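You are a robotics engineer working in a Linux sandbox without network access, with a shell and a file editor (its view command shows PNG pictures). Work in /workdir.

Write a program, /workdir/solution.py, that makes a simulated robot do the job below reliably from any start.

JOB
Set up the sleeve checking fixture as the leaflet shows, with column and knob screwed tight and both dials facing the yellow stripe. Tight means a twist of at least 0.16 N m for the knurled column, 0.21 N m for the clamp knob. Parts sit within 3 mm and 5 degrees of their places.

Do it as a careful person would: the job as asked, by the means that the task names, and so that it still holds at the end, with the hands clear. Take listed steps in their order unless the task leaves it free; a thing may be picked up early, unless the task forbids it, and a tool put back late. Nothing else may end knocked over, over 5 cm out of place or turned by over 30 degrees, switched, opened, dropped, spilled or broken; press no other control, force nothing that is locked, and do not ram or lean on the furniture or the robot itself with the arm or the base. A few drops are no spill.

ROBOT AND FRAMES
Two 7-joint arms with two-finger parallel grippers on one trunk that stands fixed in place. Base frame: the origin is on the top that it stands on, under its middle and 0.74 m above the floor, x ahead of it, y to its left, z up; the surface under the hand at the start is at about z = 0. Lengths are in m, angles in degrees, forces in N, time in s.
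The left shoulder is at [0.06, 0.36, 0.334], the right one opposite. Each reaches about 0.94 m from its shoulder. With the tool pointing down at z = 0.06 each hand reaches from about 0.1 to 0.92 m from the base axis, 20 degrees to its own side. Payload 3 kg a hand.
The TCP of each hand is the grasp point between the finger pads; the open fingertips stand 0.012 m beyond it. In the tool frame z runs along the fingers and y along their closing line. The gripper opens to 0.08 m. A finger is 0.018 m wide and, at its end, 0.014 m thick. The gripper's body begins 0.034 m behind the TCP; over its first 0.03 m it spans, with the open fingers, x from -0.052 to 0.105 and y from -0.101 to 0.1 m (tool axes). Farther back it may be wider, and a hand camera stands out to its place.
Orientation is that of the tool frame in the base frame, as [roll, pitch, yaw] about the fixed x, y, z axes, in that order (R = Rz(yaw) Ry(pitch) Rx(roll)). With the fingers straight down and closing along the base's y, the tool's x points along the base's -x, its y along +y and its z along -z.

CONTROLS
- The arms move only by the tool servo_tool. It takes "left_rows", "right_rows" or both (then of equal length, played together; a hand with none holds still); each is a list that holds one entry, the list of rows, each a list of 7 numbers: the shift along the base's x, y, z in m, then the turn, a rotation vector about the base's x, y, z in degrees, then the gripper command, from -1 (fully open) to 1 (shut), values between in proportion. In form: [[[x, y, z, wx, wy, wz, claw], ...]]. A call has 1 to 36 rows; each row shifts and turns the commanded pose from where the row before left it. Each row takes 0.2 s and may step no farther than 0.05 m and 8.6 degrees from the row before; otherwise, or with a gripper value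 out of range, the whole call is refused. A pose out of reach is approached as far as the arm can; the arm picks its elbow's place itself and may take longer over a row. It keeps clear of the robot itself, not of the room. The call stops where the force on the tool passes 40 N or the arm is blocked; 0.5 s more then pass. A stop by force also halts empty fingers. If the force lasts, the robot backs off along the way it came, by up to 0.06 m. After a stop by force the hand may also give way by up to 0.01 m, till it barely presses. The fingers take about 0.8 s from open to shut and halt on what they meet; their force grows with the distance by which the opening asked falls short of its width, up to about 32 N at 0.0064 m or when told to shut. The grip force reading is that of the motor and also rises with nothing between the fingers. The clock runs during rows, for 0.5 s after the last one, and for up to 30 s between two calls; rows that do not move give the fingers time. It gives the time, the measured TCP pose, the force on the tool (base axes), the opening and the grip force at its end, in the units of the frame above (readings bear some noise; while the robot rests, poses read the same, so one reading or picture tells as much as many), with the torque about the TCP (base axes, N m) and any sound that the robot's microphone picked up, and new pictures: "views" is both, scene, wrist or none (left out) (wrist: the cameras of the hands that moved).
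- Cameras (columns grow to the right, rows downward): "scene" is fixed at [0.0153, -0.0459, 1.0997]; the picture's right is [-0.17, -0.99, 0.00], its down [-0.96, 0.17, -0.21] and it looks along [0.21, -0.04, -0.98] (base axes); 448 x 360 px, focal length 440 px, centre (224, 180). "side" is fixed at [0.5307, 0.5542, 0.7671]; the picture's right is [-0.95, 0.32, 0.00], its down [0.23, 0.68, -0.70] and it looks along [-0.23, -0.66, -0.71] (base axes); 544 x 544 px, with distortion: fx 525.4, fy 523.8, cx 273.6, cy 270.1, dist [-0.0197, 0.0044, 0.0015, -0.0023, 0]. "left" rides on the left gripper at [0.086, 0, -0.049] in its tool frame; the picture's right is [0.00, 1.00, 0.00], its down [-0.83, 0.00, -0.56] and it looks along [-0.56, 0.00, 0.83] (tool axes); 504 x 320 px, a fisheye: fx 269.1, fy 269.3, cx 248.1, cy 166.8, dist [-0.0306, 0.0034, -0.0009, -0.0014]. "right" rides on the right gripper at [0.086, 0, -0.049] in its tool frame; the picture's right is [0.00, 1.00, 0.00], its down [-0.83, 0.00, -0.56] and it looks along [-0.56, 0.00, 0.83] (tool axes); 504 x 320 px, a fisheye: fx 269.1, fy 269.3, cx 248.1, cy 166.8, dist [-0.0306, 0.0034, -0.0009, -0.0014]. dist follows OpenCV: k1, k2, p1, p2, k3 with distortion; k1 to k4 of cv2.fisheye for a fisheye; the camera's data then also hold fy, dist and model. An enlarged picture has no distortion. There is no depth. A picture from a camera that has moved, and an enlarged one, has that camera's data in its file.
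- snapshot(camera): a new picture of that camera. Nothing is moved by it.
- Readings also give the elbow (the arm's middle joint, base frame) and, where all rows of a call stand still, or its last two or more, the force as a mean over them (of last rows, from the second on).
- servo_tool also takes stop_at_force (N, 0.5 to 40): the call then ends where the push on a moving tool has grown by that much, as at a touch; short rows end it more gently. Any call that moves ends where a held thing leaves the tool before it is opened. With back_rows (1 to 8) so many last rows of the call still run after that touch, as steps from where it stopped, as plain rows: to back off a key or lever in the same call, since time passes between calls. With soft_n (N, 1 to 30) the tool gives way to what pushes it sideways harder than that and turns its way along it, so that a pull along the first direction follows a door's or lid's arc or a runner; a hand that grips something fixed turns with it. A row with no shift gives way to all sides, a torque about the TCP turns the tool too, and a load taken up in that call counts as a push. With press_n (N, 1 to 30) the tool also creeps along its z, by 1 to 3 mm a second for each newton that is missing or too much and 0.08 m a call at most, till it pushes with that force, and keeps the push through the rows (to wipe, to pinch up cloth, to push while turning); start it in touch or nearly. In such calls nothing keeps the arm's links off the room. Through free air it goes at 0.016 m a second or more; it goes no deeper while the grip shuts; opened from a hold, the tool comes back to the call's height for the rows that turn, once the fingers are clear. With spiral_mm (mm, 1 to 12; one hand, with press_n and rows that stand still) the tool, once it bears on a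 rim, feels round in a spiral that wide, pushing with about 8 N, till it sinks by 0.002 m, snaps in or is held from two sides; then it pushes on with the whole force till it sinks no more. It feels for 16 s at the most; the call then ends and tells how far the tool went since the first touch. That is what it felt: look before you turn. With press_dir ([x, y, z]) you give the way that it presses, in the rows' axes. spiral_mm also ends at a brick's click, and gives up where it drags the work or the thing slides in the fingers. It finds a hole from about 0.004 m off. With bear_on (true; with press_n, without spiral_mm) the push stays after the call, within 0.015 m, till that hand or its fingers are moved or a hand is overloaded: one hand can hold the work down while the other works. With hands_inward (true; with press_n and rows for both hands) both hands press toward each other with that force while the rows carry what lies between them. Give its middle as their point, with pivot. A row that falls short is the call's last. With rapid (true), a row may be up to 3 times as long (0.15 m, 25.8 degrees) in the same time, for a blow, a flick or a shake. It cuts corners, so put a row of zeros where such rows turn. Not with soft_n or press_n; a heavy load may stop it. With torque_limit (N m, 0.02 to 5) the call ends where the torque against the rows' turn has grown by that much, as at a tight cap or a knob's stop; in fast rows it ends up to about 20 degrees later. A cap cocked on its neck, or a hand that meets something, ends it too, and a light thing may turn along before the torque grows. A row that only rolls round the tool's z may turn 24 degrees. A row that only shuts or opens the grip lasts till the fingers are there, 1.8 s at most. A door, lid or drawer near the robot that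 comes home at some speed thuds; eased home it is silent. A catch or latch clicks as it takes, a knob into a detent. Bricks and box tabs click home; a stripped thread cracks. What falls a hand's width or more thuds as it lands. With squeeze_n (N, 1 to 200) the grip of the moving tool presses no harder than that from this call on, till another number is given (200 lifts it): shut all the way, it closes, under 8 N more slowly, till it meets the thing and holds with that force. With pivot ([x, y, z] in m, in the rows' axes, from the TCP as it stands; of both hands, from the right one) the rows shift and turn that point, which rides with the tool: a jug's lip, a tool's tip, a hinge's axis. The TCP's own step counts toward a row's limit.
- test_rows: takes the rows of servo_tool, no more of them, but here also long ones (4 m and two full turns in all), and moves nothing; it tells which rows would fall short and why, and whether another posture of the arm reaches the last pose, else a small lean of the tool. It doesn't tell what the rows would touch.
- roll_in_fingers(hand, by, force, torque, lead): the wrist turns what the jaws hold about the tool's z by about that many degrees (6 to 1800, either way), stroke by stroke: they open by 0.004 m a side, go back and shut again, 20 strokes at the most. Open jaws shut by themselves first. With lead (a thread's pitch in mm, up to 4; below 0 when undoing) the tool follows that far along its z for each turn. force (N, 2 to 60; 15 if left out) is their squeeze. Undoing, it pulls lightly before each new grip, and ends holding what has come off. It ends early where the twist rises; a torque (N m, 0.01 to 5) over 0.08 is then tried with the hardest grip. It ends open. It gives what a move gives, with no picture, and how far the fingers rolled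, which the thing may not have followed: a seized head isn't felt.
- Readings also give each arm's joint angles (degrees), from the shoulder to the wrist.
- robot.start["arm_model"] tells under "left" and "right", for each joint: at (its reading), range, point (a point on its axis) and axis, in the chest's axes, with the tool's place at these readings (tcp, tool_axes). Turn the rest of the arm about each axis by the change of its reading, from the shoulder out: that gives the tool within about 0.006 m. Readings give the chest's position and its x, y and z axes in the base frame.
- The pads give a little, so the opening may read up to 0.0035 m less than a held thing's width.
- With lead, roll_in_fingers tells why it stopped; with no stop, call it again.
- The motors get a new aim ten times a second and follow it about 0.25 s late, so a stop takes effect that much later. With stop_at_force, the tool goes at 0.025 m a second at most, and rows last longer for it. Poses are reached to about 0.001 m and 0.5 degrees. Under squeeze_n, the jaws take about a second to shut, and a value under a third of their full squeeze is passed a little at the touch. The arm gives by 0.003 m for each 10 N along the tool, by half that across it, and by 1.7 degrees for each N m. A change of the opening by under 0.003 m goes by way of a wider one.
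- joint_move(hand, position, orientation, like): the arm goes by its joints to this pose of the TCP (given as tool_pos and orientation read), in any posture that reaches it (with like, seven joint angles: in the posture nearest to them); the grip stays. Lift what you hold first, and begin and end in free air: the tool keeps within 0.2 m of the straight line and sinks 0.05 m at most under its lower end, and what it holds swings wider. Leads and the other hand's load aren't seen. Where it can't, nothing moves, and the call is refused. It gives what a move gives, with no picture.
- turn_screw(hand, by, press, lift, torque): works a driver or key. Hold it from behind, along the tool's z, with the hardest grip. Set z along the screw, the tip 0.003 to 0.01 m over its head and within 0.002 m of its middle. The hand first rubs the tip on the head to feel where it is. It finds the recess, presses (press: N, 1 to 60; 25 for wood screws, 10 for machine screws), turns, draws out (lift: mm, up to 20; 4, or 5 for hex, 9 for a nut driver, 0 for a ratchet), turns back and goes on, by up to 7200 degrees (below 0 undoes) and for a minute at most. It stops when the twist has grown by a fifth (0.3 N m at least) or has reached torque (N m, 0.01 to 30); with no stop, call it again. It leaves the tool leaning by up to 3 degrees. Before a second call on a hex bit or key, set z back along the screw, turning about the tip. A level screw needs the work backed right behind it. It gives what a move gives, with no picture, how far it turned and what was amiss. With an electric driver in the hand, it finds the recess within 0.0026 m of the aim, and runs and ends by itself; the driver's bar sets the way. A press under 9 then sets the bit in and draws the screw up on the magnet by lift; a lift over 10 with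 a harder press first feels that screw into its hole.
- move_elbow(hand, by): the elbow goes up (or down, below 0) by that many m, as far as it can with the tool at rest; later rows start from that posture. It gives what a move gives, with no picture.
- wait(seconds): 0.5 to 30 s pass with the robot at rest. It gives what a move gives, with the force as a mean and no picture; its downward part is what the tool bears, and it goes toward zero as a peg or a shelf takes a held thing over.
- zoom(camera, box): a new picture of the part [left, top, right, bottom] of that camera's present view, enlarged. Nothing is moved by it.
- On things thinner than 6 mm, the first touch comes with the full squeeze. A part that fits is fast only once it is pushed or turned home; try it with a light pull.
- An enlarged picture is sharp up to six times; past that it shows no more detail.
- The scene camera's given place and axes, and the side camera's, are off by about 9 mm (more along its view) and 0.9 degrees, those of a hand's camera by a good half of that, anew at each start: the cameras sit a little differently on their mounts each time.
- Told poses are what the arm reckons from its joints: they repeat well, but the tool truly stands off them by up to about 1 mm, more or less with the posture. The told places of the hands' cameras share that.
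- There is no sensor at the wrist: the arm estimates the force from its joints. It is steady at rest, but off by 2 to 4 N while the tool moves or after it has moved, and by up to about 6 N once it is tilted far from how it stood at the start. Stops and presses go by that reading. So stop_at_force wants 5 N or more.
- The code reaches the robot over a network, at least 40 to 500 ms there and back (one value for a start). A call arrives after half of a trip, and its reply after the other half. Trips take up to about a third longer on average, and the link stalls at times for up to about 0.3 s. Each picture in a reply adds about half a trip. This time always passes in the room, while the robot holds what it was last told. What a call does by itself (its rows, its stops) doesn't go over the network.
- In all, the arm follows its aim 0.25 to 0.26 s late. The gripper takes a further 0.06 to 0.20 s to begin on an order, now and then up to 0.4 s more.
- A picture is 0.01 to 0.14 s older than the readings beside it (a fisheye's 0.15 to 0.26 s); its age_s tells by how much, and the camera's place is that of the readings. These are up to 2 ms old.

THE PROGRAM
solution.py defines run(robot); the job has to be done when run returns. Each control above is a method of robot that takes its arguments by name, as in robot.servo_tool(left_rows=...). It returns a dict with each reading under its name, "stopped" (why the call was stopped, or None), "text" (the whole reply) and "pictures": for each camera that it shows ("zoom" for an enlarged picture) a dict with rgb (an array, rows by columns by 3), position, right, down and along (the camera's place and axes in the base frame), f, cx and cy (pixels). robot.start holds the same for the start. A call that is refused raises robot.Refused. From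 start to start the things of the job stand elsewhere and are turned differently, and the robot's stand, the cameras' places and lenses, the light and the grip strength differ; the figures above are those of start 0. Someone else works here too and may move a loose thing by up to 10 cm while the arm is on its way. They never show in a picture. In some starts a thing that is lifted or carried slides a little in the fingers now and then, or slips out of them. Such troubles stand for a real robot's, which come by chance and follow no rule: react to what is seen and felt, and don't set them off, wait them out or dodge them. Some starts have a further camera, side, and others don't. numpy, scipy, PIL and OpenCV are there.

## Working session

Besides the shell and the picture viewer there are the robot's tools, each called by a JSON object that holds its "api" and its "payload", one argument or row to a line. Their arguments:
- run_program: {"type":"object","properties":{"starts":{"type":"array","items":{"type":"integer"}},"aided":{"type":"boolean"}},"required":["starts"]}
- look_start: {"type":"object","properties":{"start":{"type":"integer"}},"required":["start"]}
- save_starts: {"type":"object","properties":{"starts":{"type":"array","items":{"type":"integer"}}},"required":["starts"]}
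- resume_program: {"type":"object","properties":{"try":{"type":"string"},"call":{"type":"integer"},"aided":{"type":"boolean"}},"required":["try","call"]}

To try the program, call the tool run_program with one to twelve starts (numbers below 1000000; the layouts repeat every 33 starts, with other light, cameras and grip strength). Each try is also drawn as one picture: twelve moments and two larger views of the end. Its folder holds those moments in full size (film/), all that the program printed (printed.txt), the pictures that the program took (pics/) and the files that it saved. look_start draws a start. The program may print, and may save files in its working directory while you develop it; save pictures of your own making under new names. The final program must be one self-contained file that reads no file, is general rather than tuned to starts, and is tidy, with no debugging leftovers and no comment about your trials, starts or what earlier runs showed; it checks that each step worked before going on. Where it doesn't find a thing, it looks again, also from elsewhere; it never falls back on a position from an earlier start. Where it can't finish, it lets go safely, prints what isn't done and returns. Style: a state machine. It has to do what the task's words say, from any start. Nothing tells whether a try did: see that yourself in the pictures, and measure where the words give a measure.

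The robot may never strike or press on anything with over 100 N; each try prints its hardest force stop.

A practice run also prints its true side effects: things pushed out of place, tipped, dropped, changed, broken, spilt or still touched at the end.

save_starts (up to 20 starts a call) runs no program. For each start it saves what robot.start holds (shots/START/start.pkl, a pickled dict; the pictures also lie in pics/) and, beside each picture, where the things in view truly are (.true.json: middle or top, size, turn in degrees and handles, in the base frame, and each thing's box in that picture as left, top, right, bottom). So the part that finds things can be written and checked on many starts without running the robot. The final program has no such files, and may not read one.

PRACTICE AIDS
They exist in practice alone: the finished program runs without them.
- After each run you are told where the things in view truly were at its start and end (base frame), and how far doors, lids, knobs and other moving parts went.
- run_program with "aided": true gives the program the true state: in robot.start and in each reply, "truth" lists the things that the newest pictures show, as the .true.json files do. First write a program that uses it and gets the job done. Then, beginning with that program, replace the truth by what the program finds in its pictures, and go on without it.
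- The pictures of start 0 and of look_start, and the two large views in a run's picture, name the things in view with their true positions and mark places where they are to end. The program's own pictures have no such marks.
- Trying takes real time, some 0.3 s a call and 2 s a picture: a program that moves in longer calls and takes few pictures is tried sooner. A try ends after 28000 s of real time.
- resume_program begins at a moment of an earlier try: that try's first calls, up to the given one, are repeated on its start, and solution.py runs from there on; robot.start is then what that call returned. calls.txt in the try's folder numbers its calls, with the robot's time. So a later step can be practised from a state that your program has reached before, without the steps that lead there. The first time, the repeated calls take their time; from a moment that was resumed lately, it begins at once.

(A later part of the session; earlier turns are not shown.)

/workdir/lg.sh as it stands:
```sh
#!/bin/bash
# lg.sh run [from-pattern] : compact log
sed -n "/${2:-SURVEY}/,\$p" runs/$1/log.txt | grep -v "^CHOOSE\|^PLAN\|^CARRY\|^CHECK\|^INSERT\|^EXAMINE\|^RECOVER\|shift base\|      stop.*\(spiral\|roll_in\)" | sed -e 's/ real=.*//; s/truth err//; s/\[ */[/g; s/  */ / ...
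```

{"api": "run_program", "payload": {
  "starts": [169,186,192,172,173,174,177,179,182,187,189,191]
}}

```text
start 169: the program ran to its end; ended at 1845 s after 1025 calls; force stops 0; side effects: none; picture: runs/041_start169/film.png
truly, at the start (base frame, m): rest button middle [0.476, 0.204, 0.012], turned 136.0 degrees; rest button middle [0.45, 0.052, 0.012], turned -84.0 degrees; rest button middle [0.119, 0.254, 0.012], turned 59.0 degrees; centring spigot middle [0.477, -0.123, 0.017], turned -147.0 degrees; guide pillar middle [0.325, 0.183, 0.05], turned -98.0 degrees; master sleeve middle [0.543, -0.44, 0.015], turned -95.0 degrees; gauge bridge middle [0.185, -0.207, 0.01], turned -61.0 degrees; thick washer middle [0.315, -0.257, 0.01], turned 54.0 degrees; stem bush middle [0.492, 0.253, 0.01], turned -86.0 degrees; dial gauge middle [0.375, -0.405, 0.017], turned -161.0 degrees; stem bush middle [0.215, -0.019, 0.01], turned 169.0 degrees; dial gauge middle [0.272, -0.494, 0.017], turned 7.0 degrees; knurled column middle [0.173, -0.583, 0.045], turned 65.0 degrees; clamp knob middle [0.422, -0.311, 0.018], turned -71.0 degrees; fixture leaflet middle [0.614, -0.13, 0.133], turned -90.0 degrees; gauge parts board middle [0.327, -0.414, 0.024], turned -91.0 degrees
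truly, at the end (base frame, m): rest button middle [0.476, 0.204, 0.012], turned 136.0 degrees; rest button middle [0.45, 0.052, 0.012], turned -84.0 degrees; rest button middle [0.119, 0.254, 0.012], turned 59.0 degrees; centring spigot middle [0.477, -0.123, 0.017], turned -147.0 degrees; guide pillar middle [0.325, 0.183, 0.05], turned -98.0 degrees; master sleeve middle [0.543, -0.44, 0.015], turned -95.0 degrees; gauge bridge middle [0.185, -0.207, 0.01], turned -61.0 degrees; thick washer middle [0.315, -0.257, 0.01], turned 54.0 degrees; stem bush middle [0.492, 0.253, 0.01], turned -86.0 degrees; dial gauge middle [0.375, -0.405, 0.017], turned -161.0 degrees; stem bush middle [0.215, -0.019, 0.01], turned 169.0 degrees; dial gauge middle [0.272, -0.494, 0.017], turned 7.0 degrees; knurled column middle [0.173, -0.583, 0.045], turned 65.0 degrees; clamp knob middle [0.422, -0.311, 0.018], turned -71.0 degrees; gauge parts board middle [0.327, -0.414, 0.024], turned -91.0 degrees
Not done: button, button, button, spigot, column, pillar, sleeve, bridge, washer, knob, bush, bush, dial, dial (no button was found).

start 186: the program ran to its end; ended at 2005 s after 879 calls; force stops 0; side effects: none; picture: runs/041_start186/film.png
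truly, at the start (base frame, m): rest button middle [0.456, 0.111, 0.012], turned 77.0 degrees; rest button middle [0.374, 0.241, 0.012], turned 38.0 degrees; rest button middle [0.254, 0.056, 0.012], turned -158.0 degrees; centring spigot middle [0.228, 0.106, 0.017], turned -148.0 degrees; guide pillar middle [0.386, 0.434, 0.05], turned -106.0 degrees; master sleeve middle [0.462, -0.036, 0.015], turned 25.0 degrees; gauge bridge middle [0.183, -0.214, 0.015], turned 45.0 degrees; thick washer middle [0.44, -0.379, 0.004], turned 51.0 degrees; stem bush middle [0.425, 0.192, 0.01], turned 117.0 degrees; dial gauge middle [0.473, 0.037, 0.009], turned 92.0 degrees; stem bush middle [0.14, 0.129, 0.01], turned -137.0 degrees; dial gauge middle [0.364, -0.133, 0.017], turned -36.0 degrees; knurled column middle [0.582, -0.186, 0.045], turned 26.0 degrees; clamp knob middle [0.243, -0.005, 0.01], turned 1.0 degrees; gauge parts board middle [0.345, -0.225, 0.024], turned -90.0 degrees; fixture leaflet middle [0.615, 0.07, 0.133], turned -90.0 degrees
truly, at the end (base frame, m): rest button middle [0.354, 0.095, 0.021], turned 62.0 degrees; rest button middle [0.354, 0.046, 0.021], turned -97.0 degrees; rest button middle [0.312, 0.07, 0.021], turned -38.0 degrees; centring spigot middle [0.34, 0.07, 0.026], turned -164.0 degrees; guide pillar middle [0.34, -0.006, 0.053], turned 164.0 degrees; master sleeve middle [0.34, 0.07, 0.048], turned 144.0 degrees; gauge bridge middle [0.339, 0.07, 0.086], turned 90.0 degrees; thick washer middle [0.34, 0.147, 0.096], turned -41.0 degrees; stem bush middle [0.339, 0.044, 0.091], turned 90.0 degrees; dial gauge middle [0.34, 0.097, 0.11], turned -90.0 degrees; stem bush middle [0.34, 0.097, 0.091], turned 10.0 degrees; dial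 gauge middle [0.339, 0.044, 0.11], turned -90.0 degrees; knurled column middle [0.34, 0.146, 0.067], turned 86.0 degrees; clamp knob middle [0.34, 0.146, 0.11], turned -173.0 degrees
The fixture is set up.

start 192: the program ran to its end; ended at 1794 s after 929 calls; force stops 0; side effects: none; picture: runs/041_start192/film.png
truly, at the start (base frame, m): rest button middle [0.48, 0.391, 0.012], turned -41.0 degrees; rest button middle [0.458, 0.297, 0.012], turned 148.0 degrees; rest button middle [0.193, 0.055, 0.012], turned 112.0 degrees; centring spigot middle [0.325, 0.434, 0.019], turned 170.0 degrees; guide pillar middle [0.332, 0.352, 0.05], turned -101.0 degrees; master sleeve middle [0.34, -0.202, 0.023], turned -103.0 degrees; gauge bridge middle [0.219, -0.306, 0.014], turned -152.0 degrees; thick washer middle [0.479, -0.423, 0.004], turned 25.0 degrees; stem bush middle [0.519, 0.318, 0.01], turned -123.0 degrees; dial gauge middle [0.423, 0.125, 0.016], turned 121.0 degrees; stem bush middle [0.159, 0.444, 0.01], turned 176.0 degrees; dial gauge middle [0.172, -0.226, 0.009], turned 19.0 degrees; knurled column middle [0.232, 0.1, 0.045], turned 151.0 degrees; clamp knob middle [0.27, -0.452, 0.01], turned 48.0 degrees; fixture leaflet middle [0.594, 0.03, 0.133], turned -94.0 degrees; pin block middle [0.318, 0.303, 0.01], turned -101.0 degrees
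truly, at the end (base frame, m): rest button middle [0.354, -0.004, 0.021], turned 64.0 degrees; rest button middle [0.354, 0.044, 0.021], turned -16.0 degrees; rest button middle [0.312, 0.02, 0.021], turned -99.0 degrees; centring spigot middle [0.34, 0.02, 0.026], turned -83.0 degrees; guide pillar middle [0.34, -0.056, 0.053], turned -175.0 degrees; master sleeve middle [0.34, 0.02, 0.048], turned -13.0 degrees; gauge bridge middle [0.34, 0.02, 0.086], turned 90.0 degrees; thick washer middle [0.34, 0.096, 0.096], turned -46.0 degrees; stem bush middle [0.34, 0.047, 0.091], turned -152.0 degrees; dial gauge middle [0.34, 0.047, 0.11], turned -89.0 degrees; stem bush middle [0.34, -0.006, 0.091], turned 72.0 degrees; dial gauge middle [0.34, -0.006, 0.11], turned -90.0 degrees; knurled column middle [0.34, 0.096, 0.067], turned -118.0 degrees; clamp knob middle [0.34, 0.096, 0.11], turned -143.0 degrees
The fixture is set up.

start 172: the program ran to its end; ended at 2058 s after 931 calls; force stops 0; side effects: none; picture: runs/041_start172/film.png
truly, at the start (base frame, m): rest button middle [0.26, 0.293, 0.007], turned -89.0 degrees; rest button middle [0.434, 0.201, 0.012], turned -151.0 degrees; rest button middle [0.171, 0.408, 0.012], turned 28.0 degrees; centring spigot middle [0.446, 0.115, 0.017], turned 37.0 degrees; guide pillar middle [0.345, 0.5, 0.05], turned -90.0 degrees; master sleeve middle [0.423, -0.009, 0.023], turned -112.0 degrees; gauge bridge middle [0.205, -0.088, 0.006], turned -89.0 degrees; thick washer middle [0.525, -0.206, 0.004], turned 66.0 degrees; stem bush middle [0.526, 0.422, 0.01], turned 10.0 degrees; dial gauge middle [0.395, -0.179, 0.024], turned 93.0 degrees; stem bush middle [0.474, 0.254, 0.01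], turned -18.0 degrees; dial gauge middle [0.253, -0.297, 0.009], turned -101.0 degrees; knurled column middle [0.555, -0.121, 0.045], turned 133.0 degrees; clamp knob middle [0.418, -0.302, 0.01], turned 38.0 degrees; fixture leaflet middle [0.614, 0.17, 0.133], turned -90.0 degrees; pin block middle [0.34, 0.45, 0.01], turned -90.0 degrees
truly, at the end (base frame, m): rest button middle [0.354, 0.194, 0.021], turned 25.0 degrees; rest button middle [0.312, 0.17, 0.021], turned 60.0 degrees; rest button middle [0.354, 0.146, 0.021], turned -61.0 degrees; centring spigot middle [0.34, 0.17, 0.026], turned 82.0 degrees; guide pillar middle [0.34, 0.094, 0.053], turned -166.0 degrees; master sleeve middle [0.34, 0.171, 0.048], turned -97.0 degrees; gauge bridge middle [0.339, 0.17, 0.086], turned -90.0 degrees; thick washer middle [0.339, 0.246, 0.096], turned -86.0 degrees; stem bush middle [0.34, 0.144, 0.091], turned -50.0 degrees; dial gauge middle [0.339, 0.197, 0.11], turned -90.0 degrees; stem bush middle [0.339, 0.197, 0.091], turned 104.0 degrees; dial gauge middle [0.34, 0.144, 0.11], turned -90.0 degrees; knurled column middle [0.34, 0.246, 0.067], turned 178.0 degrees; clamp knob middle [0.34, 0.246, 0.11], turned 164.0 degrees; pin block middle [0.34, 0.45, 0.01], turned -90.0 degrees
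The fixture is set up.

start 173: the program ran to its end; ended at 1824 s after 942 calls; force stops 0; side effects: none; picture: runs/041_start173/film.png
truly, at the start (base frame, m): rest button middle [0.362, 0.181, 0.012], turned -87.0 degrees; rest button middle [0.462, 0.042, 0.012], turned -26.0 degrees; rest button middle [0.42, 0.045, 0.012], turned -20.0 degrees; centring spigot middle [0.264, 0.409, 0.019], turned 67.0 degrees; guide pillar middle [0.388, 0.358, 0.05], turned -87.0 degrees; master sleeve middle [0.372, -0.12, 0.019], turned 59.0 degrees; gauge bridge middle [0.218, -0.106, 0.009], turned 166.0 degrees; thick washer middle [0.157, -0.281, 0.004], turned -130.0 degrees; stem bush middle [0.105, 0.063, 0.01], turned 32.0 degrees; dial gauge middle [0.269, -0.361, 0.017], turned -23.0 degrees; stem bush middle [0.459, 0.113, 0.01], turned -146.0 degrees; dial gauge middle [0.475, -0.106, 0.009], turned 125.0 degrees; knurled column middle [0.511, -0.328, 0.045], turned -75.0 degrees; clamp knob middle [0.136, -0.171, 0.01], turned 73.0 degrees; fixture leaflet middle [0.616, -0.005, 0.133], turned -89.0 degrees; gauge parts board middle [0.345, -0.275, 0.024], turned -90.0 degrees
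truly, at the end (base frame, m): rest button middle [0.354, -0.004, 0.021], turned 31.0 degrees; rest button middle [0.354, 0.045, 0.021], turned -23.0 degrees; rest button middle [0.312, 0.02, 0.021], turned -35.0 degrees; centring spigot middle [0.34, 0.02, 0.026], turned 97.0 degrees; guide pillar middle [0.34, -0.056, 0.053], turned 153.0 degrees; master sleeve middle [0.34, 0.02, 0.048], turned -57.0 degrees; gauge bridge middle [0.34, 0.02, 0.086], turned -90.0 degrees; thick washer middle [0.34, 0.096, 0.096], turned 164.0 degrees; stem bush middle [0.34, -0.006, 0.091], turned 46.0 degrees; dial gauge middle [0.34, 0.046, 0.11], turned -90.0 degrees; stem bush middle [0.34, 0.047, 0.091], turned 154.0 degrees; dial gauge middle [0.34, -0.007, 0.11], turned -90.0 degrees; knurled column middle [0.34, 0.096, 0.067], turned -29.0 degrees; clamp knob middle [0.34, 0.096, 0.11], turned 47.0 degrees
The fixture is set up.

start 174: the program ran to its end; ended at 2894 s after 1426 calls; force stops 1, the hardest at 40 N; side effects: none; picture: runs/041_start174/film.png
truly, at the start (base frame, m): rest button middle [0.232, 0.162, 0.012], turned 115.0 degrees; rest button middle [0.287, 0.529, 0.012], turned -122.0 degrees; rest button middle [0.428, 0.361, 0.017], turned 53.0 degrees; centring spigot middle [0.227, 0.111, 0.019], turned -102.0 degrees; guide pillar middle [0.367, 0.377, 0.05], turned -94.0 degrees; master sleeve middle [0.455, -0.386, 0.015], turned -62.0 degrees; gauge bridge middle [0.216, -0.108, 0.006], turned -118.0 degrees; thick washer middle [0.246, -0.006, 0.004], turned 36.0 degrees; stem bush middle [0.2, 0.357, 0.01], turned -45.0 degrees; dial gauge middle [0.594, -0.271, 0.009], turned 162.0 degrees; stem bush middle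 [0.525, 0.467, 0.01], turned -168.0 degrees; dial gauge middle [0.486, -0.096, 0.017], turned 39.0 degrees; knurled column middle [0.21, -0.242, 0.045], turned -47.0 degrees; clamp knob middle [0.296, -0.334, 0.018], turned 27.0 degrees; fixture leaflet middle [0.615, 0.076, 0.133], turned -91.0 degrees; pin block middle [0.358, 0.327, 0.01], turned -94.0 degrees
truly, at the end (base frame, m): rest button middle [0.312, 0.07, 0.021], turned -1.0 degrees; rest button middle [0.354, 0.094, 0.021], turned 163.0 degrees; rest button middle [0.354, 0.046, 0.021], turned 14.0 degrees; centring spigot middle [0.34, 0.07, 0.026], turned -174.0 degrees; guide pillar middle [0.34, -0.006, 0.053], turned 42.0 degrees; master sleeve middle [0.339, 0.07, 0.048], turned 103.0 degrees; gauge bridge middle [0.34, 0.07, 0.086], turned -90.0 degrees; thick washer middle [0.34, 0.147, 0.096], turned -118.0 degrees; stem bush middle [0.34, 0.097, 0.091], turned 30.0 degrees; dial gauge middle [0.34, 0.097, 0.11], turned -90.0 degrees; stem bush middle [0.34, 0.044, 0.091], turned -166.0 degrees; dial gauge middle [0.34, 0.044, 0.11], turned -90.0 degrees; knurled column middle [0.34, 0.146, 0.067], turned -152.0 degrees; clamp knob middle [0.34, 0.146, 0.11], turned 60.0 degrees
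The fixture is set up.

start 177: the program ran to its end; ended at 1526 s after 821 calls; force stops 0; side effects: none; picture: runs/041_start177/film.png
truly, at the start (base frame, m): rest button middle [0.469, 0.064, 0.012], turned 95.0 degrees; rest button middle [0.211, 0.245, 0.012], turned -78.0 degrees; rest button middle [0.429, -0.112, 0.012], turned -157.0 degrees; centring spigot middle [0.548, 0.241, 0.017], turned 67.0 degrees; guide pillar middle [0.345, 0.25, 0.05], turned -90.0 degrees; master sleeve middle [0.452, -0.211, 0.015], turned 156.0 degrees; gauge bridge middle [0.19, -0.183, 0.006], turned -132.0 degrees; thick washer middle [0.473, -0.442, 0.009], turned -53.0 degrees; stem bush middle [0.224, 0.14, 0.01], turned -88.0 degrees; dial gauge middle [0.412, -0.465, 0.024], turned -97.0 degrees; stem bush middle [0.241, -0.05, 0.01], turned -32.0 degrees; dial gauge middle [0.276, -0.542, 0.009], turned -21.0 degrees; knurled column middle [0.19, 0.036, 0.045], turned 1.0 degrees; clamp knob middle [0.329, -0.369, 0.018], turned 135.0 degrees; gauge parts board middle [0.345, -0.375, 0.024], turned -90.0 degrees; fixture leaflet middle [0.602, -0.133, 0.133], turned -90.0 degrees
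truly, at the end (base frame, m): rest button middle [0.354, -0.055, 0.021], turned -145.0 degrees; rest button middle [0.312, -0.08, 0.021], turned -126.0 degrees; centring spigot middle [0.34, -0.08, 0.026], turned -98.0 degrees; guide pillar middle [0.34, -0.156, 0.053], turned -44.0 degrees; master sleeve middle [0.34, -0.079, 0.048], turned 50.0 degrees; gauge bridge middle [0.34, -0.08, 0.086], turned -90.0 degrees; thick washer middle [0.34, -0.004, 0.096], turned 39.0 degrees; stem bush middle [0.339, -0.107, 0.091], turned 68.0 degrees; dial gauge middle [0.34, -0.053, 0.11], turned -90.0 degrees; stem bush middle [0.34, -0.053, 0.091], turned -121.0 degrees; dial gauge middle [0.339, -0.107, 0.11], turned -90.0 degrees; knurled column middle [0.34, -0.004, 0.067], turned 166.0 degrees; clamp knob middle [0.34, -0.004, 0.11], turned 20.0 degrees
The fixture is set up.

start 179: the program ran to its end; ended at 2108 s after 1025 calls; force stops 0; side effects: none; picture: runs/041_start179/film.png
truly, at the start (base frame, m): rest button middle [0.224, 0.312, 0.012], turned -47.0 degrees; rest button middle [0.19, 0.116, 0.012], turned 51.0 degrees; rest button middle [0.223, 0.1, 0.012], turned 7.0 degrees; centring spigot middle [0.087, 0.137, 0.017], turned 106.0 degrees; guide pillar middle [0.365, 0.383, 0.05], turned -90.0 degrees; master sleeve middle [0.246, -0.401, 0.015], turned -91.0 degrees; gauge bridge middle [0.137, -0.14, 0.015], turned 6.0 degrees; thick washer middle [0.453, -0.373, 0.004], turned 83.0 degrees; stem bush middle [0.442, 0.185, 0.01], turned -112.0 degrees; dial gauge middle [0.199, -0.064, 0.017], turned 42.0 degrees; stem bush middle [0.336, 0.468, 0.01], turned 38.0 degrees; dial gauge middle [0.188, -0.03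, 0.024], turned 31.0 degrees; knurled column middle [0.234, 0.048, 0.045], turned -13.0 degrees; clamp knob middle [0.527, -0.223, 0.01], turned 24.0 degrees; fixture leaflet middle [0.614, 0.07, 0.133], turned -90.0 degrees; pin block middle [0.36, 0.333, 0.01], turned -90.0 degrees
truly, at the end (base frame, m): rest button middle [0.354, 0.046, 0.021], turned -1.0 degrees; rest button middle [0.354, 0.094, 0.021], turned 142.0 degrees; rest button middle [0.312, 0.07, 0.021], turned 97.0 degrees; centring spigot middle [0.34, 0.07, 0.026], turned -7.0 degrees; guide pillar middle [0.34, -0.006, 0.053], turned 14.0 degrees; master sleeve middle [0.34, 0.07, 0.048], turned -166.0 degrees; gauge bridge middle [0.34, 0.07, 0.086], turned -90.0 degrees; thick washer middle [0.339, 0.146, 0.096], turned 22.0 degrees; stem bush middle [0.34, 0.096, 0.091], turned 174.0 degrees; dial gauge middle [0.34, 0.096, 0.11], turned -90.0 degrees; stem bush middle [0.34, 0.043, 0.091], turned -37.0 degrees; dial gauge middle [0.34, 0.043, 0.11], turned -90.0 degrees; knurled column middle [0.34, 0.146, 0.067], turned -25.0 degrees; clamp knob middle [0.34, 0.146, 0.11], turned 151.0 degrees
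The fixture is set up.

start 182: the program ran to its end; ended at 1995 s after 931 calls; force stops 0; side effects: none; picture: runs/041_start182/film.png
truly, at the start (base frame, m): rest button middle [0.136, -0.028, 0.012], turned 111.0 degrees; rest button middle [0.461, 0.057, 0.007], turned 94.0 degrees; rest button middle [0.557, 0.182, 0.012], turned -110.0 degrees; centring spigot middle [0.48, 0.182, 0.017], turned 175.0 degrees; guide pillar middle [0.345, 0.2, 0.05], turned -90.0 degrees; master sleeve middle [0.084, -0.474, 0.015], turned 129.0 degrees; gauge bridge middle [0.228, -0.324, 0.014], turned -168.0 degrees; thick washer middle [0.193, -0.201, 0.004], turned 21.0 degrees; stem bush middle [0.222, -0.058, 0.01], turned 11.0 degrees; dial gauge middle [0.353, -0.265, 0.014], turned 94.0 degrees; stem bush middle [0.148, 0.116, 0.01], turned 77.0 degrees; dial gauge middle [0.526, -0.396, 0.009], turned 33.0 degrees; knurled column middle [0.412, -0.596, 0.013], turned -1.0 degrees; clamp knob middle [0.424, -0.319, 0.018], turned 162.0 degrees; fixture leaflet middle [0.608, -0.1, 0.133], turned -90.0 degrees; gauge parts board middle [0.345, -0.425, 0.024], turned -90.0 degrees
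truly, at the end (base frame, m): rest button middle [0.312, -0.13, 0.021], turned -129.0 degrees; rest button middle [0.354, -0.154, 0.021], turned 146.0 degrees; rest button middle [0.354, -0.106, 0.021], turned -51.0 degrees; centring spigot middle [0.34, -0.13, 0.026], turned 40.0 degrees; guide pillar middle [0.34, -0.206, 0.053], turned -73.0 degrees; master sleeve middle [0.34, -0.13, 0.048], turned -171.0 degrees; gauge bridge middle [0.34, -0.13, 0.086], turned -90.0 degrees; thick washer middle [0.341, -0.054, 0.096], turned 49.0 degrees; stem bush middle [0.34, -0.103, 0.091], turned -85.0 degrees; dial gauge middle [0.341, -0.103, 0.11], turned -90.0 degrees; stem bush middle [0.34, -0.156, 0.091], turned 95.0 degrees; dial gauge middle [0.34, -0.156, 0.11], turned -90.0 degrees; knurled column middle [0.34, -0.054, 0.067], turned 39.0 degrees; clamp knob middle [0.34, -0.054, 0.11], turned -124.0 degrees; gauge parts board middle [0.345, -0.425, 0.024], turned -90.0 degrees
The fixture is set up.

start 187: the program ran to its end; ended at 1819 s after 965 calls; force stops 0; side effects: none; picture: runs/041_start187/film.png
truly, at the start (base frame, m): rest button middle [0.128, 0.183, 0.012], turned 171.0 degrees; rest button middle [0.253, 0.243, 0.012], turned 2.0 degrees; rest button middle [0.046, 0.212, 0.012], turned -41.0 degrees; centring spigot middle [0.392, 0.152, 0.017], turned -81.0 degrees; guide pillar middle [0.324, 0.432, 0.05], turned -98.0 degrees; master sleeve middle [0.109, 0.058, 0.015], turned -116.0 degrees; gauge bridge middle [0.211, -0.299, 0.018], turned 74.0 degrees; thick washer middle [0.167, -0.029, 0.004], turned -176.0 degrees; stem bush middle [0.397, 0.209, 0.01], turned -41.0 degrees; dial gauge middle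 [0.333, -0.356, 0.012], turned -150.0 degrees; stem bush middle [0.212, 0.244, 0.01], turned -139.0 degrees; dial gauge middle [0.311, -0.132, 0.017], turned 11.0 degrees; knurled column middle [0.26, -0.05, 0.051], turned 103.0 degrees; clamp knob middle [0.328, -0.082, 0.014], turned 20.0 degrees; fixture leaflet middle [0.55, 0.052, 0.133], turned -91.0 degrees; gauge parts board middle [0.296, -0.216, 0.024], turned -89.0 degrees
truly, at the end (base frame, m): rest button middle [0.262, 0.07, 0.021], turned -100.0 degrees; rest button middle [0.304, 0.045, 0.021], turned 175.0 degrees; rest button middle [0.304, 0.094, 0.021], turned -39.0 degrees; centring spigot middle [0.29, 0.07, 0.026], turned 130.0 degrees; guide pillar middle [0.29, -0.006, 0.053], turned -173.0 degrees; master sleeve middle [0.29, 0.07, 0.048], turned 124.0 degrees; gauge bridge middle [0.29, 0.07, 0.086], turned 90.0 degrees; thick washer middle [0.29, 0.146, 0.096], turned 153.0 degrees; stem bush middle [0.29, 0.097, 0.091], turned 32.0 degrees; dial gauge middle [0.29, 0.043, 0.11], turned -90.0 degrees; stem bush middle [0.29, 0.044, 0.091], turned -6.0 degrees; dial gauge middle [0.29, 0.097, 0.11], turned -90.0 degrees; knurled column middle [0.29, 0.146, 0.067], turned 133.0 degrees; clamp knob middle [0.29, 0.146, 0.11], turned 13.0 degrees
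The fixture is set up.

start 189: the program ran to its end; ended at 2134 s after 1070 calls; force stops 0; side effects: none; picture: runs/041_start189/film.png
truly, at the start (base frame, m): rest button middle [0.505, 0.359, 0.012], turned 42.0 degrees; rest button middle [0.251, 0.046, 0.012], turned -70.0 degrees; rest button middle [0.485, 0.198, 0.012], turned -31.0 degrees; centring spigot middle [0.536, 0.307, 0.017], turned 53.0 degrees; guide pillar middle [0.345, 0.3, 0.05], turned -90.0 degrees; master sleeve middle [0.31, -0.535, 0.015], turned -108.0 degrees; gauge bridge middle [0.474, -0.354, 0.014], turned 75.0 degrees; thick washer middle [0.467, -0.344, 0.004], turned 54.0 degrees; stem bush middle [0.133, 0.139, 0.01], turned 32.0 degrees; dial gauge middle [0.458, -0.125, 0.009], turned 23.0 degrees; stem bush middle [0.446, 0.058, 0.01], turned -1.0 degrees; dial gauge middle [0.152, -0.046, 0.009], turned -74.0 degrees; knurled column middle [0.232, -0.301, 0.053], turned 25.0 degrees; clamp knob middle [0.49, -0.112, 0.01], turned 87.0 degrees; pin block middle [0.34, 0.25, 0.01], turned -90.0 degrees; fixture leaflet middle [0.614, -0.03, 0.133], turned -90.0 degrees
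truly, at the end (base frame, m): rest button middle [0.354, -0.054, 0.021], turned -13.0 degrees; rest button middle [0.312, -0.03, 0.021], turned -83.0 degrees; rest button middle [0.354, -0.006, 0.021], turned -165.0 degrees; centring spigot middle [0.34, -0.03, 0.026], turned -157.0 degrees; guide pillar middle [0.34, -0.106, 0.053], turned 0.0 degrees; master sleeve middle [0.34, -0.03, 0.048], turned -2.0 degrees; gauge bridge middle [0.34, -0.03, 0.086], turned 90.0 degrees; thick washer middle [0.34, 0.046, 0.096], turned 48.0 degrees; stem bush middle [0.34, -0.056, 0.091], turned 99.0 degrees; dial gauge middle [0.34, -0.056, 0.11], turned -90.0 degrees; stem bush middle [0.34, -0.004, 0.091], turned -120.0 degrees; dial gauge middle [0.34, -0.004, 0.11], turned -90.0 degrees; knurled column middle [0.34, 0.046, 0.067], turned 41.0 degrees; clamp knob middle [0.34, 0.046, 0.11], turned -157.0 degrees
The fixture is set up.

start 191: the program ran to its end; ended at 1883 s after 952 calls; force stops 0; side effects: none; picture: runs/041_start191/film.png
truly, at the start (base frame, m): rest button middle [0.379, 0.016, 0.012], turned -156.0 degrees; rest button middle [0.349, -0.137, 0.012], turned -140.0 degrees; rest button middle [0.381, -0.119, 0.012], turned -79.0 degrees; centring spigot middle [0.105, 0.035, 0.017], turned -133.0 degrees; guide pillar middle [0.293, 0.199, 0.05], turned -93.0 degrees; master sleeve middle [0.412, -0.57, 0.02], turned -79.0 degrees; gauge bridge middle [0.206, -0.073, 0.006], turned -97.0 degrees; thick washer middle [0.407, -0.178, 0.004], turned -21.0 degrees; stem bush middle [0.55, 0.143, 0.01], turned -168.0 degrees; dial gauge middle [0.187, -0.233, 0.009], turned 148.0 degrees; stem bush middle [0.41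, 0.222, 0.01], turned 104.0 degrees; dial gauge middle [0.251, -0.519, 0.017], turned -76.0 degrees; knurled column middle [0.285, -0.294, 0.045], turned -54.0 degrees; clamp knob middle [0.345, -0.311, 0.015], turned 112.0 degrees; fixture leaflet middle [0.564, -0.13, 0.133], turned -90.0 degrees; gauge parts board middle [0.293, -0.454, 0.024], turned -77.0 degrees
truly, at the end (base frame, m): rest button middle [0.304, -0.154, 0.021], turned 173.0 degrees; rest button middle [0.262, -0.13, 0.021], turned -156.0 degrees; rest button middle [0.304, -0.106, 0.021], turned 56.0 degrees; centring spigot middle [0.29, -0.13, 0.026], turned -177.0 degrees; guide pillar middle [0.29, -0.206, 0.053], turned 56.0 degrees; master sleeve middle [0.29, -0.13, 0.048], turned 18.0 degrees; gauge bridge middle [0.29, -0.13, 0.086], turned -90.0 degrees; thick washer middle [0.291, -0.054, 0.096], turned -83.0 degrees; stem bush middle [0.29, -0.103, 0.091], turned -176.0 degrees; dial gauge middle [0.29, -0.156, 0.11], turned -90.0 degrees; stem bush middle [0.29, -0.156, 0.091], turned -92.0 degrees; dial gauge middle [0.291, -0.103, 0.11], turned -90.0 degrees; knurled column middle [0.29, -0.054, 0.067], turned 22.0 degrees; clamp knob middle [0.29, -0.054, 0.11], turned 117.0 degrees; gauge parts board middle [0.293, -0.454, 0.024], turned -77.0 degrees
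The fixture is set up.
```

```bash
cd /workdir; ./lg.sh 041_start169 "" 200 | head -70; cat src/h_find.py | head -150
```

```text
SURVEY None t=0
scores [0. 0.22 0.51 0.44]
scores [0.33 0.23 0.35 0.49 0.36 0.19 0.18]
calibrated 3 [0.03 0.68 0.44] [26.1, -2.9, 6.9, 21.0, -11.1, 5.4, -0.0, -0.1, -0.0, -10.5, -33.9, -15.8, -0.4, -20.5, 25.9, 0.0, 0.1, 0.0] [0.1 0. 0. 0. 0.1]
scores [0. 0.23 0.5 0.44]
scores [0.23 0.18 0.15 0.49 0.41 0.18 0.32]
calibrated 4 [0.23 0.19 0.33 0.18] [38.1, 1.1, 6.7, 30.7, -38.7, 46.5, -0.1, -0.0, -0.0, -22.0, -27.9, -13.0, -12.8, -29.6, 69.0, 0.1, 0.0, 0.1] [2.2 5.9 0. 0. 0.1]
scores [0. 0.02 0.48 0.43]
scores [0.24 0.16 0.02 0.45 0.39 0.01 0.35]
calibrated 3 [0.04 0.13 0.09] [34.1, 0.2, 4.7, 31.8, -15.9, 15.2, -0.0, -0.1, -0.0, -20.5, -34.6, -15.2, -6.8, -1.2, 20.2, 0.0, 0.1, 0.0] [0.1 0. 0. 0. 0.1]
 !! SURVEY the cameras' views of the base do not agree
SURVEY None t=169
scores [0.31 0.75 0.47 0.42 0.44 0.66 0.76]
scores [0.31 0.33 0.52 0.18 0.11 0.27 0.23]
calibrated 4 [0.02 0.08 0.07 0.06] [0.4, 0.7, -1.5, 20.8, 4.7, -5.7, 0.0, 0.0, 0.0, -1.6, 1.1, -13.2, -7.9, 2.5, -6.6, -0.0, -0.0, 0.0] [0. 0. 0. 0. 0.5 0. 0.4 0.2]
scores [0.77 0.76 0.78 0.78 0.81 0.72 0.77]
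scores [0.71 0.73 0.8 0.76 0.81 0.78 0.75]
calibrated 14 [0.11 0.18 0.12 0.06 0.02 0.06 0.06 0.19 0.09 0.05 0.14 0.04 0.09 0.05] [-1.7, 0.7, -1.5, 20.5, 9.1, -4.4, 0.5, -0.4, 0.0, -1.8, 1.4, -13.1, -8.3, -0.8, -7.8, -0.5, 0.4, 0.2] [0.3 0.4 0.
scores [0.78 0.76 0.79 0.78 0.81 0.72 0.77]
scores [0.71 0.74 0.8 0.76 0.81 0.78 0.75]
calibrated 14 [0.1 0.16 0.11 0.05 0.02 0.05 0.05 0.21 0.1 0.06 0.15 0.03 0.08 0.05] [-2.0, 0.7, -1.6, 20.7, 10.6, -3.7, 0.4, -0.3, 0.0, -1.6, 1.4, -13.1, -8.3, -1.7, -7.9, -0.4, 0.3, 0.2] [0.3 0.3 0.3
large [('base', [0.3393, -0.1302, 0.0]), ('parts board', [0.3288, -0.4154, 0.0]), ('pin block', [0.4543, -0.8182, 0.0]), ('leaflet', [0.6137, -0.1292, 0.0])]
 candidate washer 0.81 [0.315 -0.257 0.009] 
 examine washer 0.74 [0.315 -0.257 0.009] -> [0.3143 -0.2572 0.0104] tilt 0 [67, 68] [67, 68] False 
 candidate column 0.77 [0.174 -0.584 0.045] 
 examine column 0.74 [0.174 -0.584 0.045] -> [0.1736 -0.5833 0.0446] tilt 0 [69, 70] [69, 70] False 
 candidate sleeve 0.76 [0.543 -0.44 0.011] 
 examine sleeve 0.68 [0.543 -0.44 0.011] -> [0.543 -0.4397 0.0144] tilt 0 [71, 72] [71, 72] False 
 candidate spigot 0.71 [0.477 -0.123 0.018] 
 examine spigot 0.72 [0.477 -0.123 0.018] -> [0.4772 -0.1235 0.0174] tilt 0 [73, 74] [73, 74] False 
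 candidate bridge 0.7 [0.186 -0.207 0.01 ] 
 examine bridge 0.83 [0.186 -0.207 0.01 ] -> [0.1839 -0.2074 0.0097] tilt 3 [75, 76] [75, 76] False 
 candidate knob 0.64 [0.422 -0.311 0.017] 
 examine knob 0.71 [0.422 -0.311 0.017] -> [0.4209 -0.3111 0.0183] tilt 0 [77, 78] [77, 78] False 
 candidate pillar 0.56 [0.072 -0.28 0.039] 
 examine pillar 0.21 [0.072 -0.28 0.039] -> [0.0683 -0.2815 0.0374] tilt 19 [79, 80] [79, 80] False 
 candidate dial 0.52 [0.272 -0.496 0.022] 
 examine dial 0.59 [0.272 -0.496 0.022] -> [0.2717 -0.4944 0.016 ] tilt 91 [81, 82] [81, 82] False 
 candidate dial 0.49 [0.374 -0.406 0.018] 
 examine dial 0.51 [0.374 -0.406 0.018] -> [0.3748 -0.4063 0.017 ] tilt 90 [83, 84] [83, 84] False 
 candidate pillar 0.4 [0.316 -0.253 0.051] 
 examine pillar 0.21 [0.316 -0.253 0.051] -> [0.3375 -0.2575 0.0468] tilt 158 [85, 86] [85, 86] False 
 candidate pillar 0.32 [0.295 -0.075 0.051] 
 examine pillar 0.15 [0.295 -0.075 0.051] -> [0.2609 -0.0963 0.0204] tilt 64 [87, 88] [87, 88] False 
 candidate pillar 0.3 [0.157 -0.566 0.045] 
 examine pillar 0.41 [0.157 -0.566 0.045] -> [0.1733 -0.5797 0.0326] tilt 2 [97, 98, 99, 100] [97, 99] True 
 candidate pillar 0.44 [0.299 -0.272 0.053] 
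 examine pillar 0.15 [0.299 -0.272 0.053] -> [0.3352 -0.2779 0.0361] tilt 20 [104, 105] [104, 105] False 
 candidate pillar 0.47 [0.211 -0.296 0.046] 
 examine pillar 0.03 [0.211 -0.296 0.046] -> [0.2057 -0.2955 0.0452] tilt 26 [107, 108] [107, 108] False 
 candidate pillar 0.43 [0.052 -0.271 0.039] 
 examine pillar 0.12 [0.052 -0.271 0.039] -> [0.0486 -0.2783 0.0292] tilt 7 [109, 110] [109, 110] False 
 candidate pillar 0.5 [0.423 -0.537 0.034] 
 examine pillar 0.08 [0.423 -0.537 0.034] -> [0.4243 -0.5336 0.0258] tilt 29 [116, 117] [116, 117] False 
 candidate pillar 0.38 [0.174 -0.567 0.077] 
 examine pillar 0.38 [0.174 -0.567 0.077] -> [0.1683 -0.5728 0.0349] tilt 164 [123, 124, 125, 126] [123, 124] True 
 candidate pillar 0.53 [0.314 -0.278 0.054] 
 examine pillar 0.18 [0.314 -0.278 0.054] -> [0.3399 -0.286 0.0622] tilt 26 [130, 131] [130, 131] False 
 candidate pillar 0.49 [0.314 -0.283 0.048] 
 candidate pillar 0.33 [0.518 -0.245 0.058] 
 examine pillar 0.46 [0.518 -0.245 0.058] -> [0.5274 -0.2334 0.042 ] tilt 7 [133, 134, 135, 136] [134, 135] True 
 candidate pillar 0.5 [0.298 -0.272 0.057] 
 examine pillar 0.2 [0.298 -0.272 0.057] -> [0.3384 -0.2663 0.0581] tilt 24 [138, 139] [138, 139] False 
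 candidate pillar 0.42 [0.211 -0.289 0.052] 
 examine pillar 0.03 [0.211 -0.289 0.052] -> [0.2033 -0.2855 0.049 ] tilt 14 [141, 142] [141, 142] False 
 candidate pillar 0.32 [0.201 -0.224 0.023] 
 examine pillar 0.06 [0.201 -0.224 0.023] -> [0.2064 -0.2192 0.0227] tilt 120 [143, 144] [143, 144] True 
 candidate pillar 0.49 [0.438 -0.281 0.042] 
 examine pillar 0.18 [0.438 -0.281 0.042] -> [0.3916 -0.3021 0.0349] tilt 26 [146, 147] [146, 147] False 
 candidate pillar 0.48 [0.285 -0.28 0.027] 


# ---------------------------------------------------------------- finding the base, the boards and the leaflet

FOOTPRINTS = {"base": ((-58, 50), (-128, 128)), "pin block": ((-92, 92), (-95, 95)),
              "parts board": ((-122, 122), (-120, 120)), "leaflet": ((-96, 52), (-210, 210))}
MAP_CELL = 6 * MM
MAP_POINTS = np.stack(np.meshgrid(np.arange(-0.1, 0.85, MAP_CELL), np.arange(-0.85, 0.85, MAP_CELL), [0.012],
                                  indexing="ij"), axis=-1)[:, :, 0]


def cover_map(pictures):
    """The table from above: 1 where something covers the wood, -1 where it is bare, 0 where it wasn't seen."""
    covered, seen = np.zeros((2, *MAP_POINTS.shape[:2]), np.float32)
    for picture in pictures:
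        shown = picture.shows(MAP_POINTS)
        bare = picture.colours[picture.index(picture.project(MAP_POINTS)[0])] == WOOD
        covered += shown * np.where(bare, -1, 1)
        seen += shown
    return covered / np.maximum(seen, 1)


def table_outline(pictures):
    bare = cv2.morphologyEx((cover_map(pictures) < 0).astype(np.uint8), cv2.MORPH_OPEN, np.ones((4, 4), np.uint8))
    return cv2.convexHull(MAP_POINTS[bare > 0][:, :2].astype(np.float32))


def footprint_guesses(kind, cover, count=8):
    """Level poses at which the thing's footprint is covered and the wood round it is bare."""
    footprint = box(*FOOTPRINTS[kind], (-100, 100))
    ticks = np.arange(-45, 46) * MAP_CELL
    around = np.stack(np.meshgrid(ticks, ticks, [0], indexing="ij"), axis=-1)[:, :, 0]
    yaws = np.arange(0, 360, 8)
    responses = []
    for yaw in yaws:
        gap = footprint.gap(around @ turn(Z, yaw))
        within, without = (gap < 0) & (gap > -0.03), (gap >= 0) & (gap < 0.015)
        responses.append(cv2.filter2D(cover, -1, (within / within.sum() - without / without.sum()).astype(np.float32),
                                      borderType=cv2.BORDER_CONSTANT))
    best, best_yaw = np.max(responses, axis=0), yaws[np.argmax(responses, axis=0)]
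    guesses = []
    for _ in range(count):
        at = np.unravel_index(best.argmax(), best.shape)
        T = pose(MAP_POINTS[at] * [1, 1, 0], turn(Z, best_yaw[at]))
        middle = footprint.pose[:3, 3]
        guesses += [T @ pose(middle, turn(Z, quarter)) @ pose(-middle) for quarter in (0, 90, 180, 270)]
        best[np.linalg.norm(MAP_POINTS - MAP_POINTS[at], axis=-1) < 0.02] = -np.inf
    return np.array(guesses)


def showing(pictures, shape, poses, share=0.15):
    """The pictures that hold a fair part of the shape at any of these poses."""
    points = apply_all(np.array(poses), shape.points[:60])
    return [picture for picture in pictures if picture.inside(picture.project(points)[0]).mean(axis=1).max() > share]


def find_large(kind, pictures, cell, slack=2.5 * MM):
    """The base, a board or the leaflet, or None."""
    shape = SHAPES[kind]
    cover = cover_map(pictures)
    cover[clearance([solid for thing in cell.things for solid in thing.solids()],
                    MAP_POINTS[..., None, :] * [1, 1, 0.3]) < 8 * MM] = -1
    guesses = footprint_guesses(kind, cover)
    fit = Fit(shape, guesses, showing(pictures, shape, guesses, 0.25), cell.solids(), LEVEL, samples=150)
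    fit.refine(12, 6, 3).keep(4, slack)
    if kind == "leaflet":
        guesses = [T @ pose(panels * LEAFLET_PANEL * MM * Y) for T in fit.poses[:2] for panels in range(-2, 3)]
        fit = Fit(shape, guesses, showing(pictures, shape, guesses, 0.1), cell.solids(), LEVEL, samples=150).refine(6)
    fit.refine(3, 1.5, 0.7).keep(1, slack)
    return Thing(kind, fit.poses[0], 1.0) if fit.score[0] > FAINT_FIT else None


BASE_MARKS = MM * np.array([(x, y, BASE_TOP) for x in (-45, 0, 35) for y in (-70, 0, 70)])


def sighting_of_base(picture, guess, reach):
    """How well a picture shows the base within this reach of a guess, and the pixels of its marks if so."""
    ticks = (np.arange(-most, most + 1, step) for most, step in zip(reach, (6, 6, 8)))
    guesses = [guess @ pose(MM * np.array(offset)) for offset in itertools.product(*ticks)]
    fit = Fit(SHAPES["base"], guesses, [picture], spread=(20, 20, 10, 0.7, 0.7, 2), samples=100)
    fit.refine(4, 2).keep(10)
    fit.samples = 600
    fit.refine(2, 1, 0.4).keep(1)
    return fit.score[0], picture.project(apply(fit.as_seen(0)[0], BASE_MARKS))[0]


def adjust(calibrations, groups, sightings, base):
    """Finds how the cameras sit and where the base stands, so that the sightings agree; returns their misfits."""
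    start = base.pose.copy()
    own_end = 3 + 9 * len(calibrations)
    likely = np.r_[np.full(3, 0.1), np.tile(np.repeat([0.008, 0.012, 0.0005], 3), len(calibrations)),
                   np.tile(np.repeat([0.0005, 0.0015], 3), len(groups))]
    misses = {}

    def misfits(values):
        base.pose = start @ nudge(np.r_[values[:2], 0, 0, 0, values[2]])
        for calibration, own in zip(calibrations, values[3:own_end].reshape(-1, 9)):
            calibration.mount_fix, calibration.offset = nudge(own[:6]), own[6:]
        for group, error in zip(groups, values[own_end:].reshape(-1, 6)):
            for picture in filter(sightings.__contains__, group):
                found, depth = picture.project(apply(base.pose @ nudge(error), BASE_MARKS))
                misses[picture] = ((found - sightings[picture]) * depth[:, None] / picture.f).ravel()
        return np.concatenate([values / likely, *(miss / (0.3 * MM) for miss in misses.values())])

    best = least_squares(misfits, 0 * likely, loss="soft_l1", f_scale=2, x_scale=likely).x
    misfits(best)
    log('calibrated', len(sightings), np.round([np.abs(m).mean() * 1e3 for m in misses.values()], 2), (best[3:own_end] * 1e3).round(1).tolist(), np.abs(best[own_end:].reshape(-1, 6)[:, :3] * 1e3).max(axis=1).round(1))  #dev
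    return {picture: np.abs(miss).mean() for picture, miss in misses.items()}


def calibrate(calibrations, groups, base):
    """Tunes the cameras on pictures of the base; those of a group share one posture and the arm's error there.

    Returns whether enough of them agree in the end.
    """
    for reach, share in (((18, 36, 24), 0.85), ((6, 6, 0), 0.7), ((0, 0, 0), 0.7)):
        sightings = {}
        for calibration in calibrations:
            found = {picture: sighting_of_base(picture, base.pose, reach)
                     for picture in itertools.chain(*groups) if picture.calibration is calibration}
            log('scores', np.round([v[0] for v in found.values()], 2))  #dev
            least = max([GOOD_FIT, *(share * score for score, _ in found.values())])
            sightings.update({picture: pixels for picture, (score, pixels) in found.items() if score > least})
        misses = adjust(calibrations, groups, sightings, base)
    return all(sum(picture.calibration is calibration and miss < 0.4 * MM for picture, miss in misses.items()) >= 4
               for calibration in calibrations)


# ---------------------------------------------------------------- finding the loose parts

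COUNTS = {"bridge": 1, "spigot": 1, "knob": 1, "sleeve": 1, "column": 1, "pillar": 1, "dial": 2, "bush": 2, "button": 3,
          "washer": 1}
GROUNDS = "base", "pin block", "parts board"
PIN_LENGTHS = {"button": 13, "spigot": 13, "pillar": 13, "bush": 11}


def leanings(*rings):
    """Rotations that lean z by each (degrees, count) ring's angle, in count directions, and keep x level."""
    return np.array([turn(Z, 360 * k / count) @ turn(X, degrees) for degrees, count in rings for k in range(count)])


ANY_WAY = leanings((0, 1), (30, 6), (60, 8), (90, 16), (180, 1))
FACE_UP = turn(Y, 90)

# Patches of colour that betray a part: kind, classes, least and greatest half width in mm, height of their middle
BLOBS = [("button", [BRASS, GLARE], 3.5, 12, 19), ("bush", [BRASS, GLARE], 3.5, 14, 15), ("spigot", [ORANGE], 6, 26, 24),
         ("knob", [RED], 6, 24, 12), ("column", [DARK], 6, 16, 30), ("column", [DARK, PALE, GLARE], 9, 16, 30),
         ("pillar", [DARK, PALE, GLARE], 5, 12, 42)]

# Round rims that betray a part: kind, radius, the rim's pose on the part, the ways in which it may lean
```

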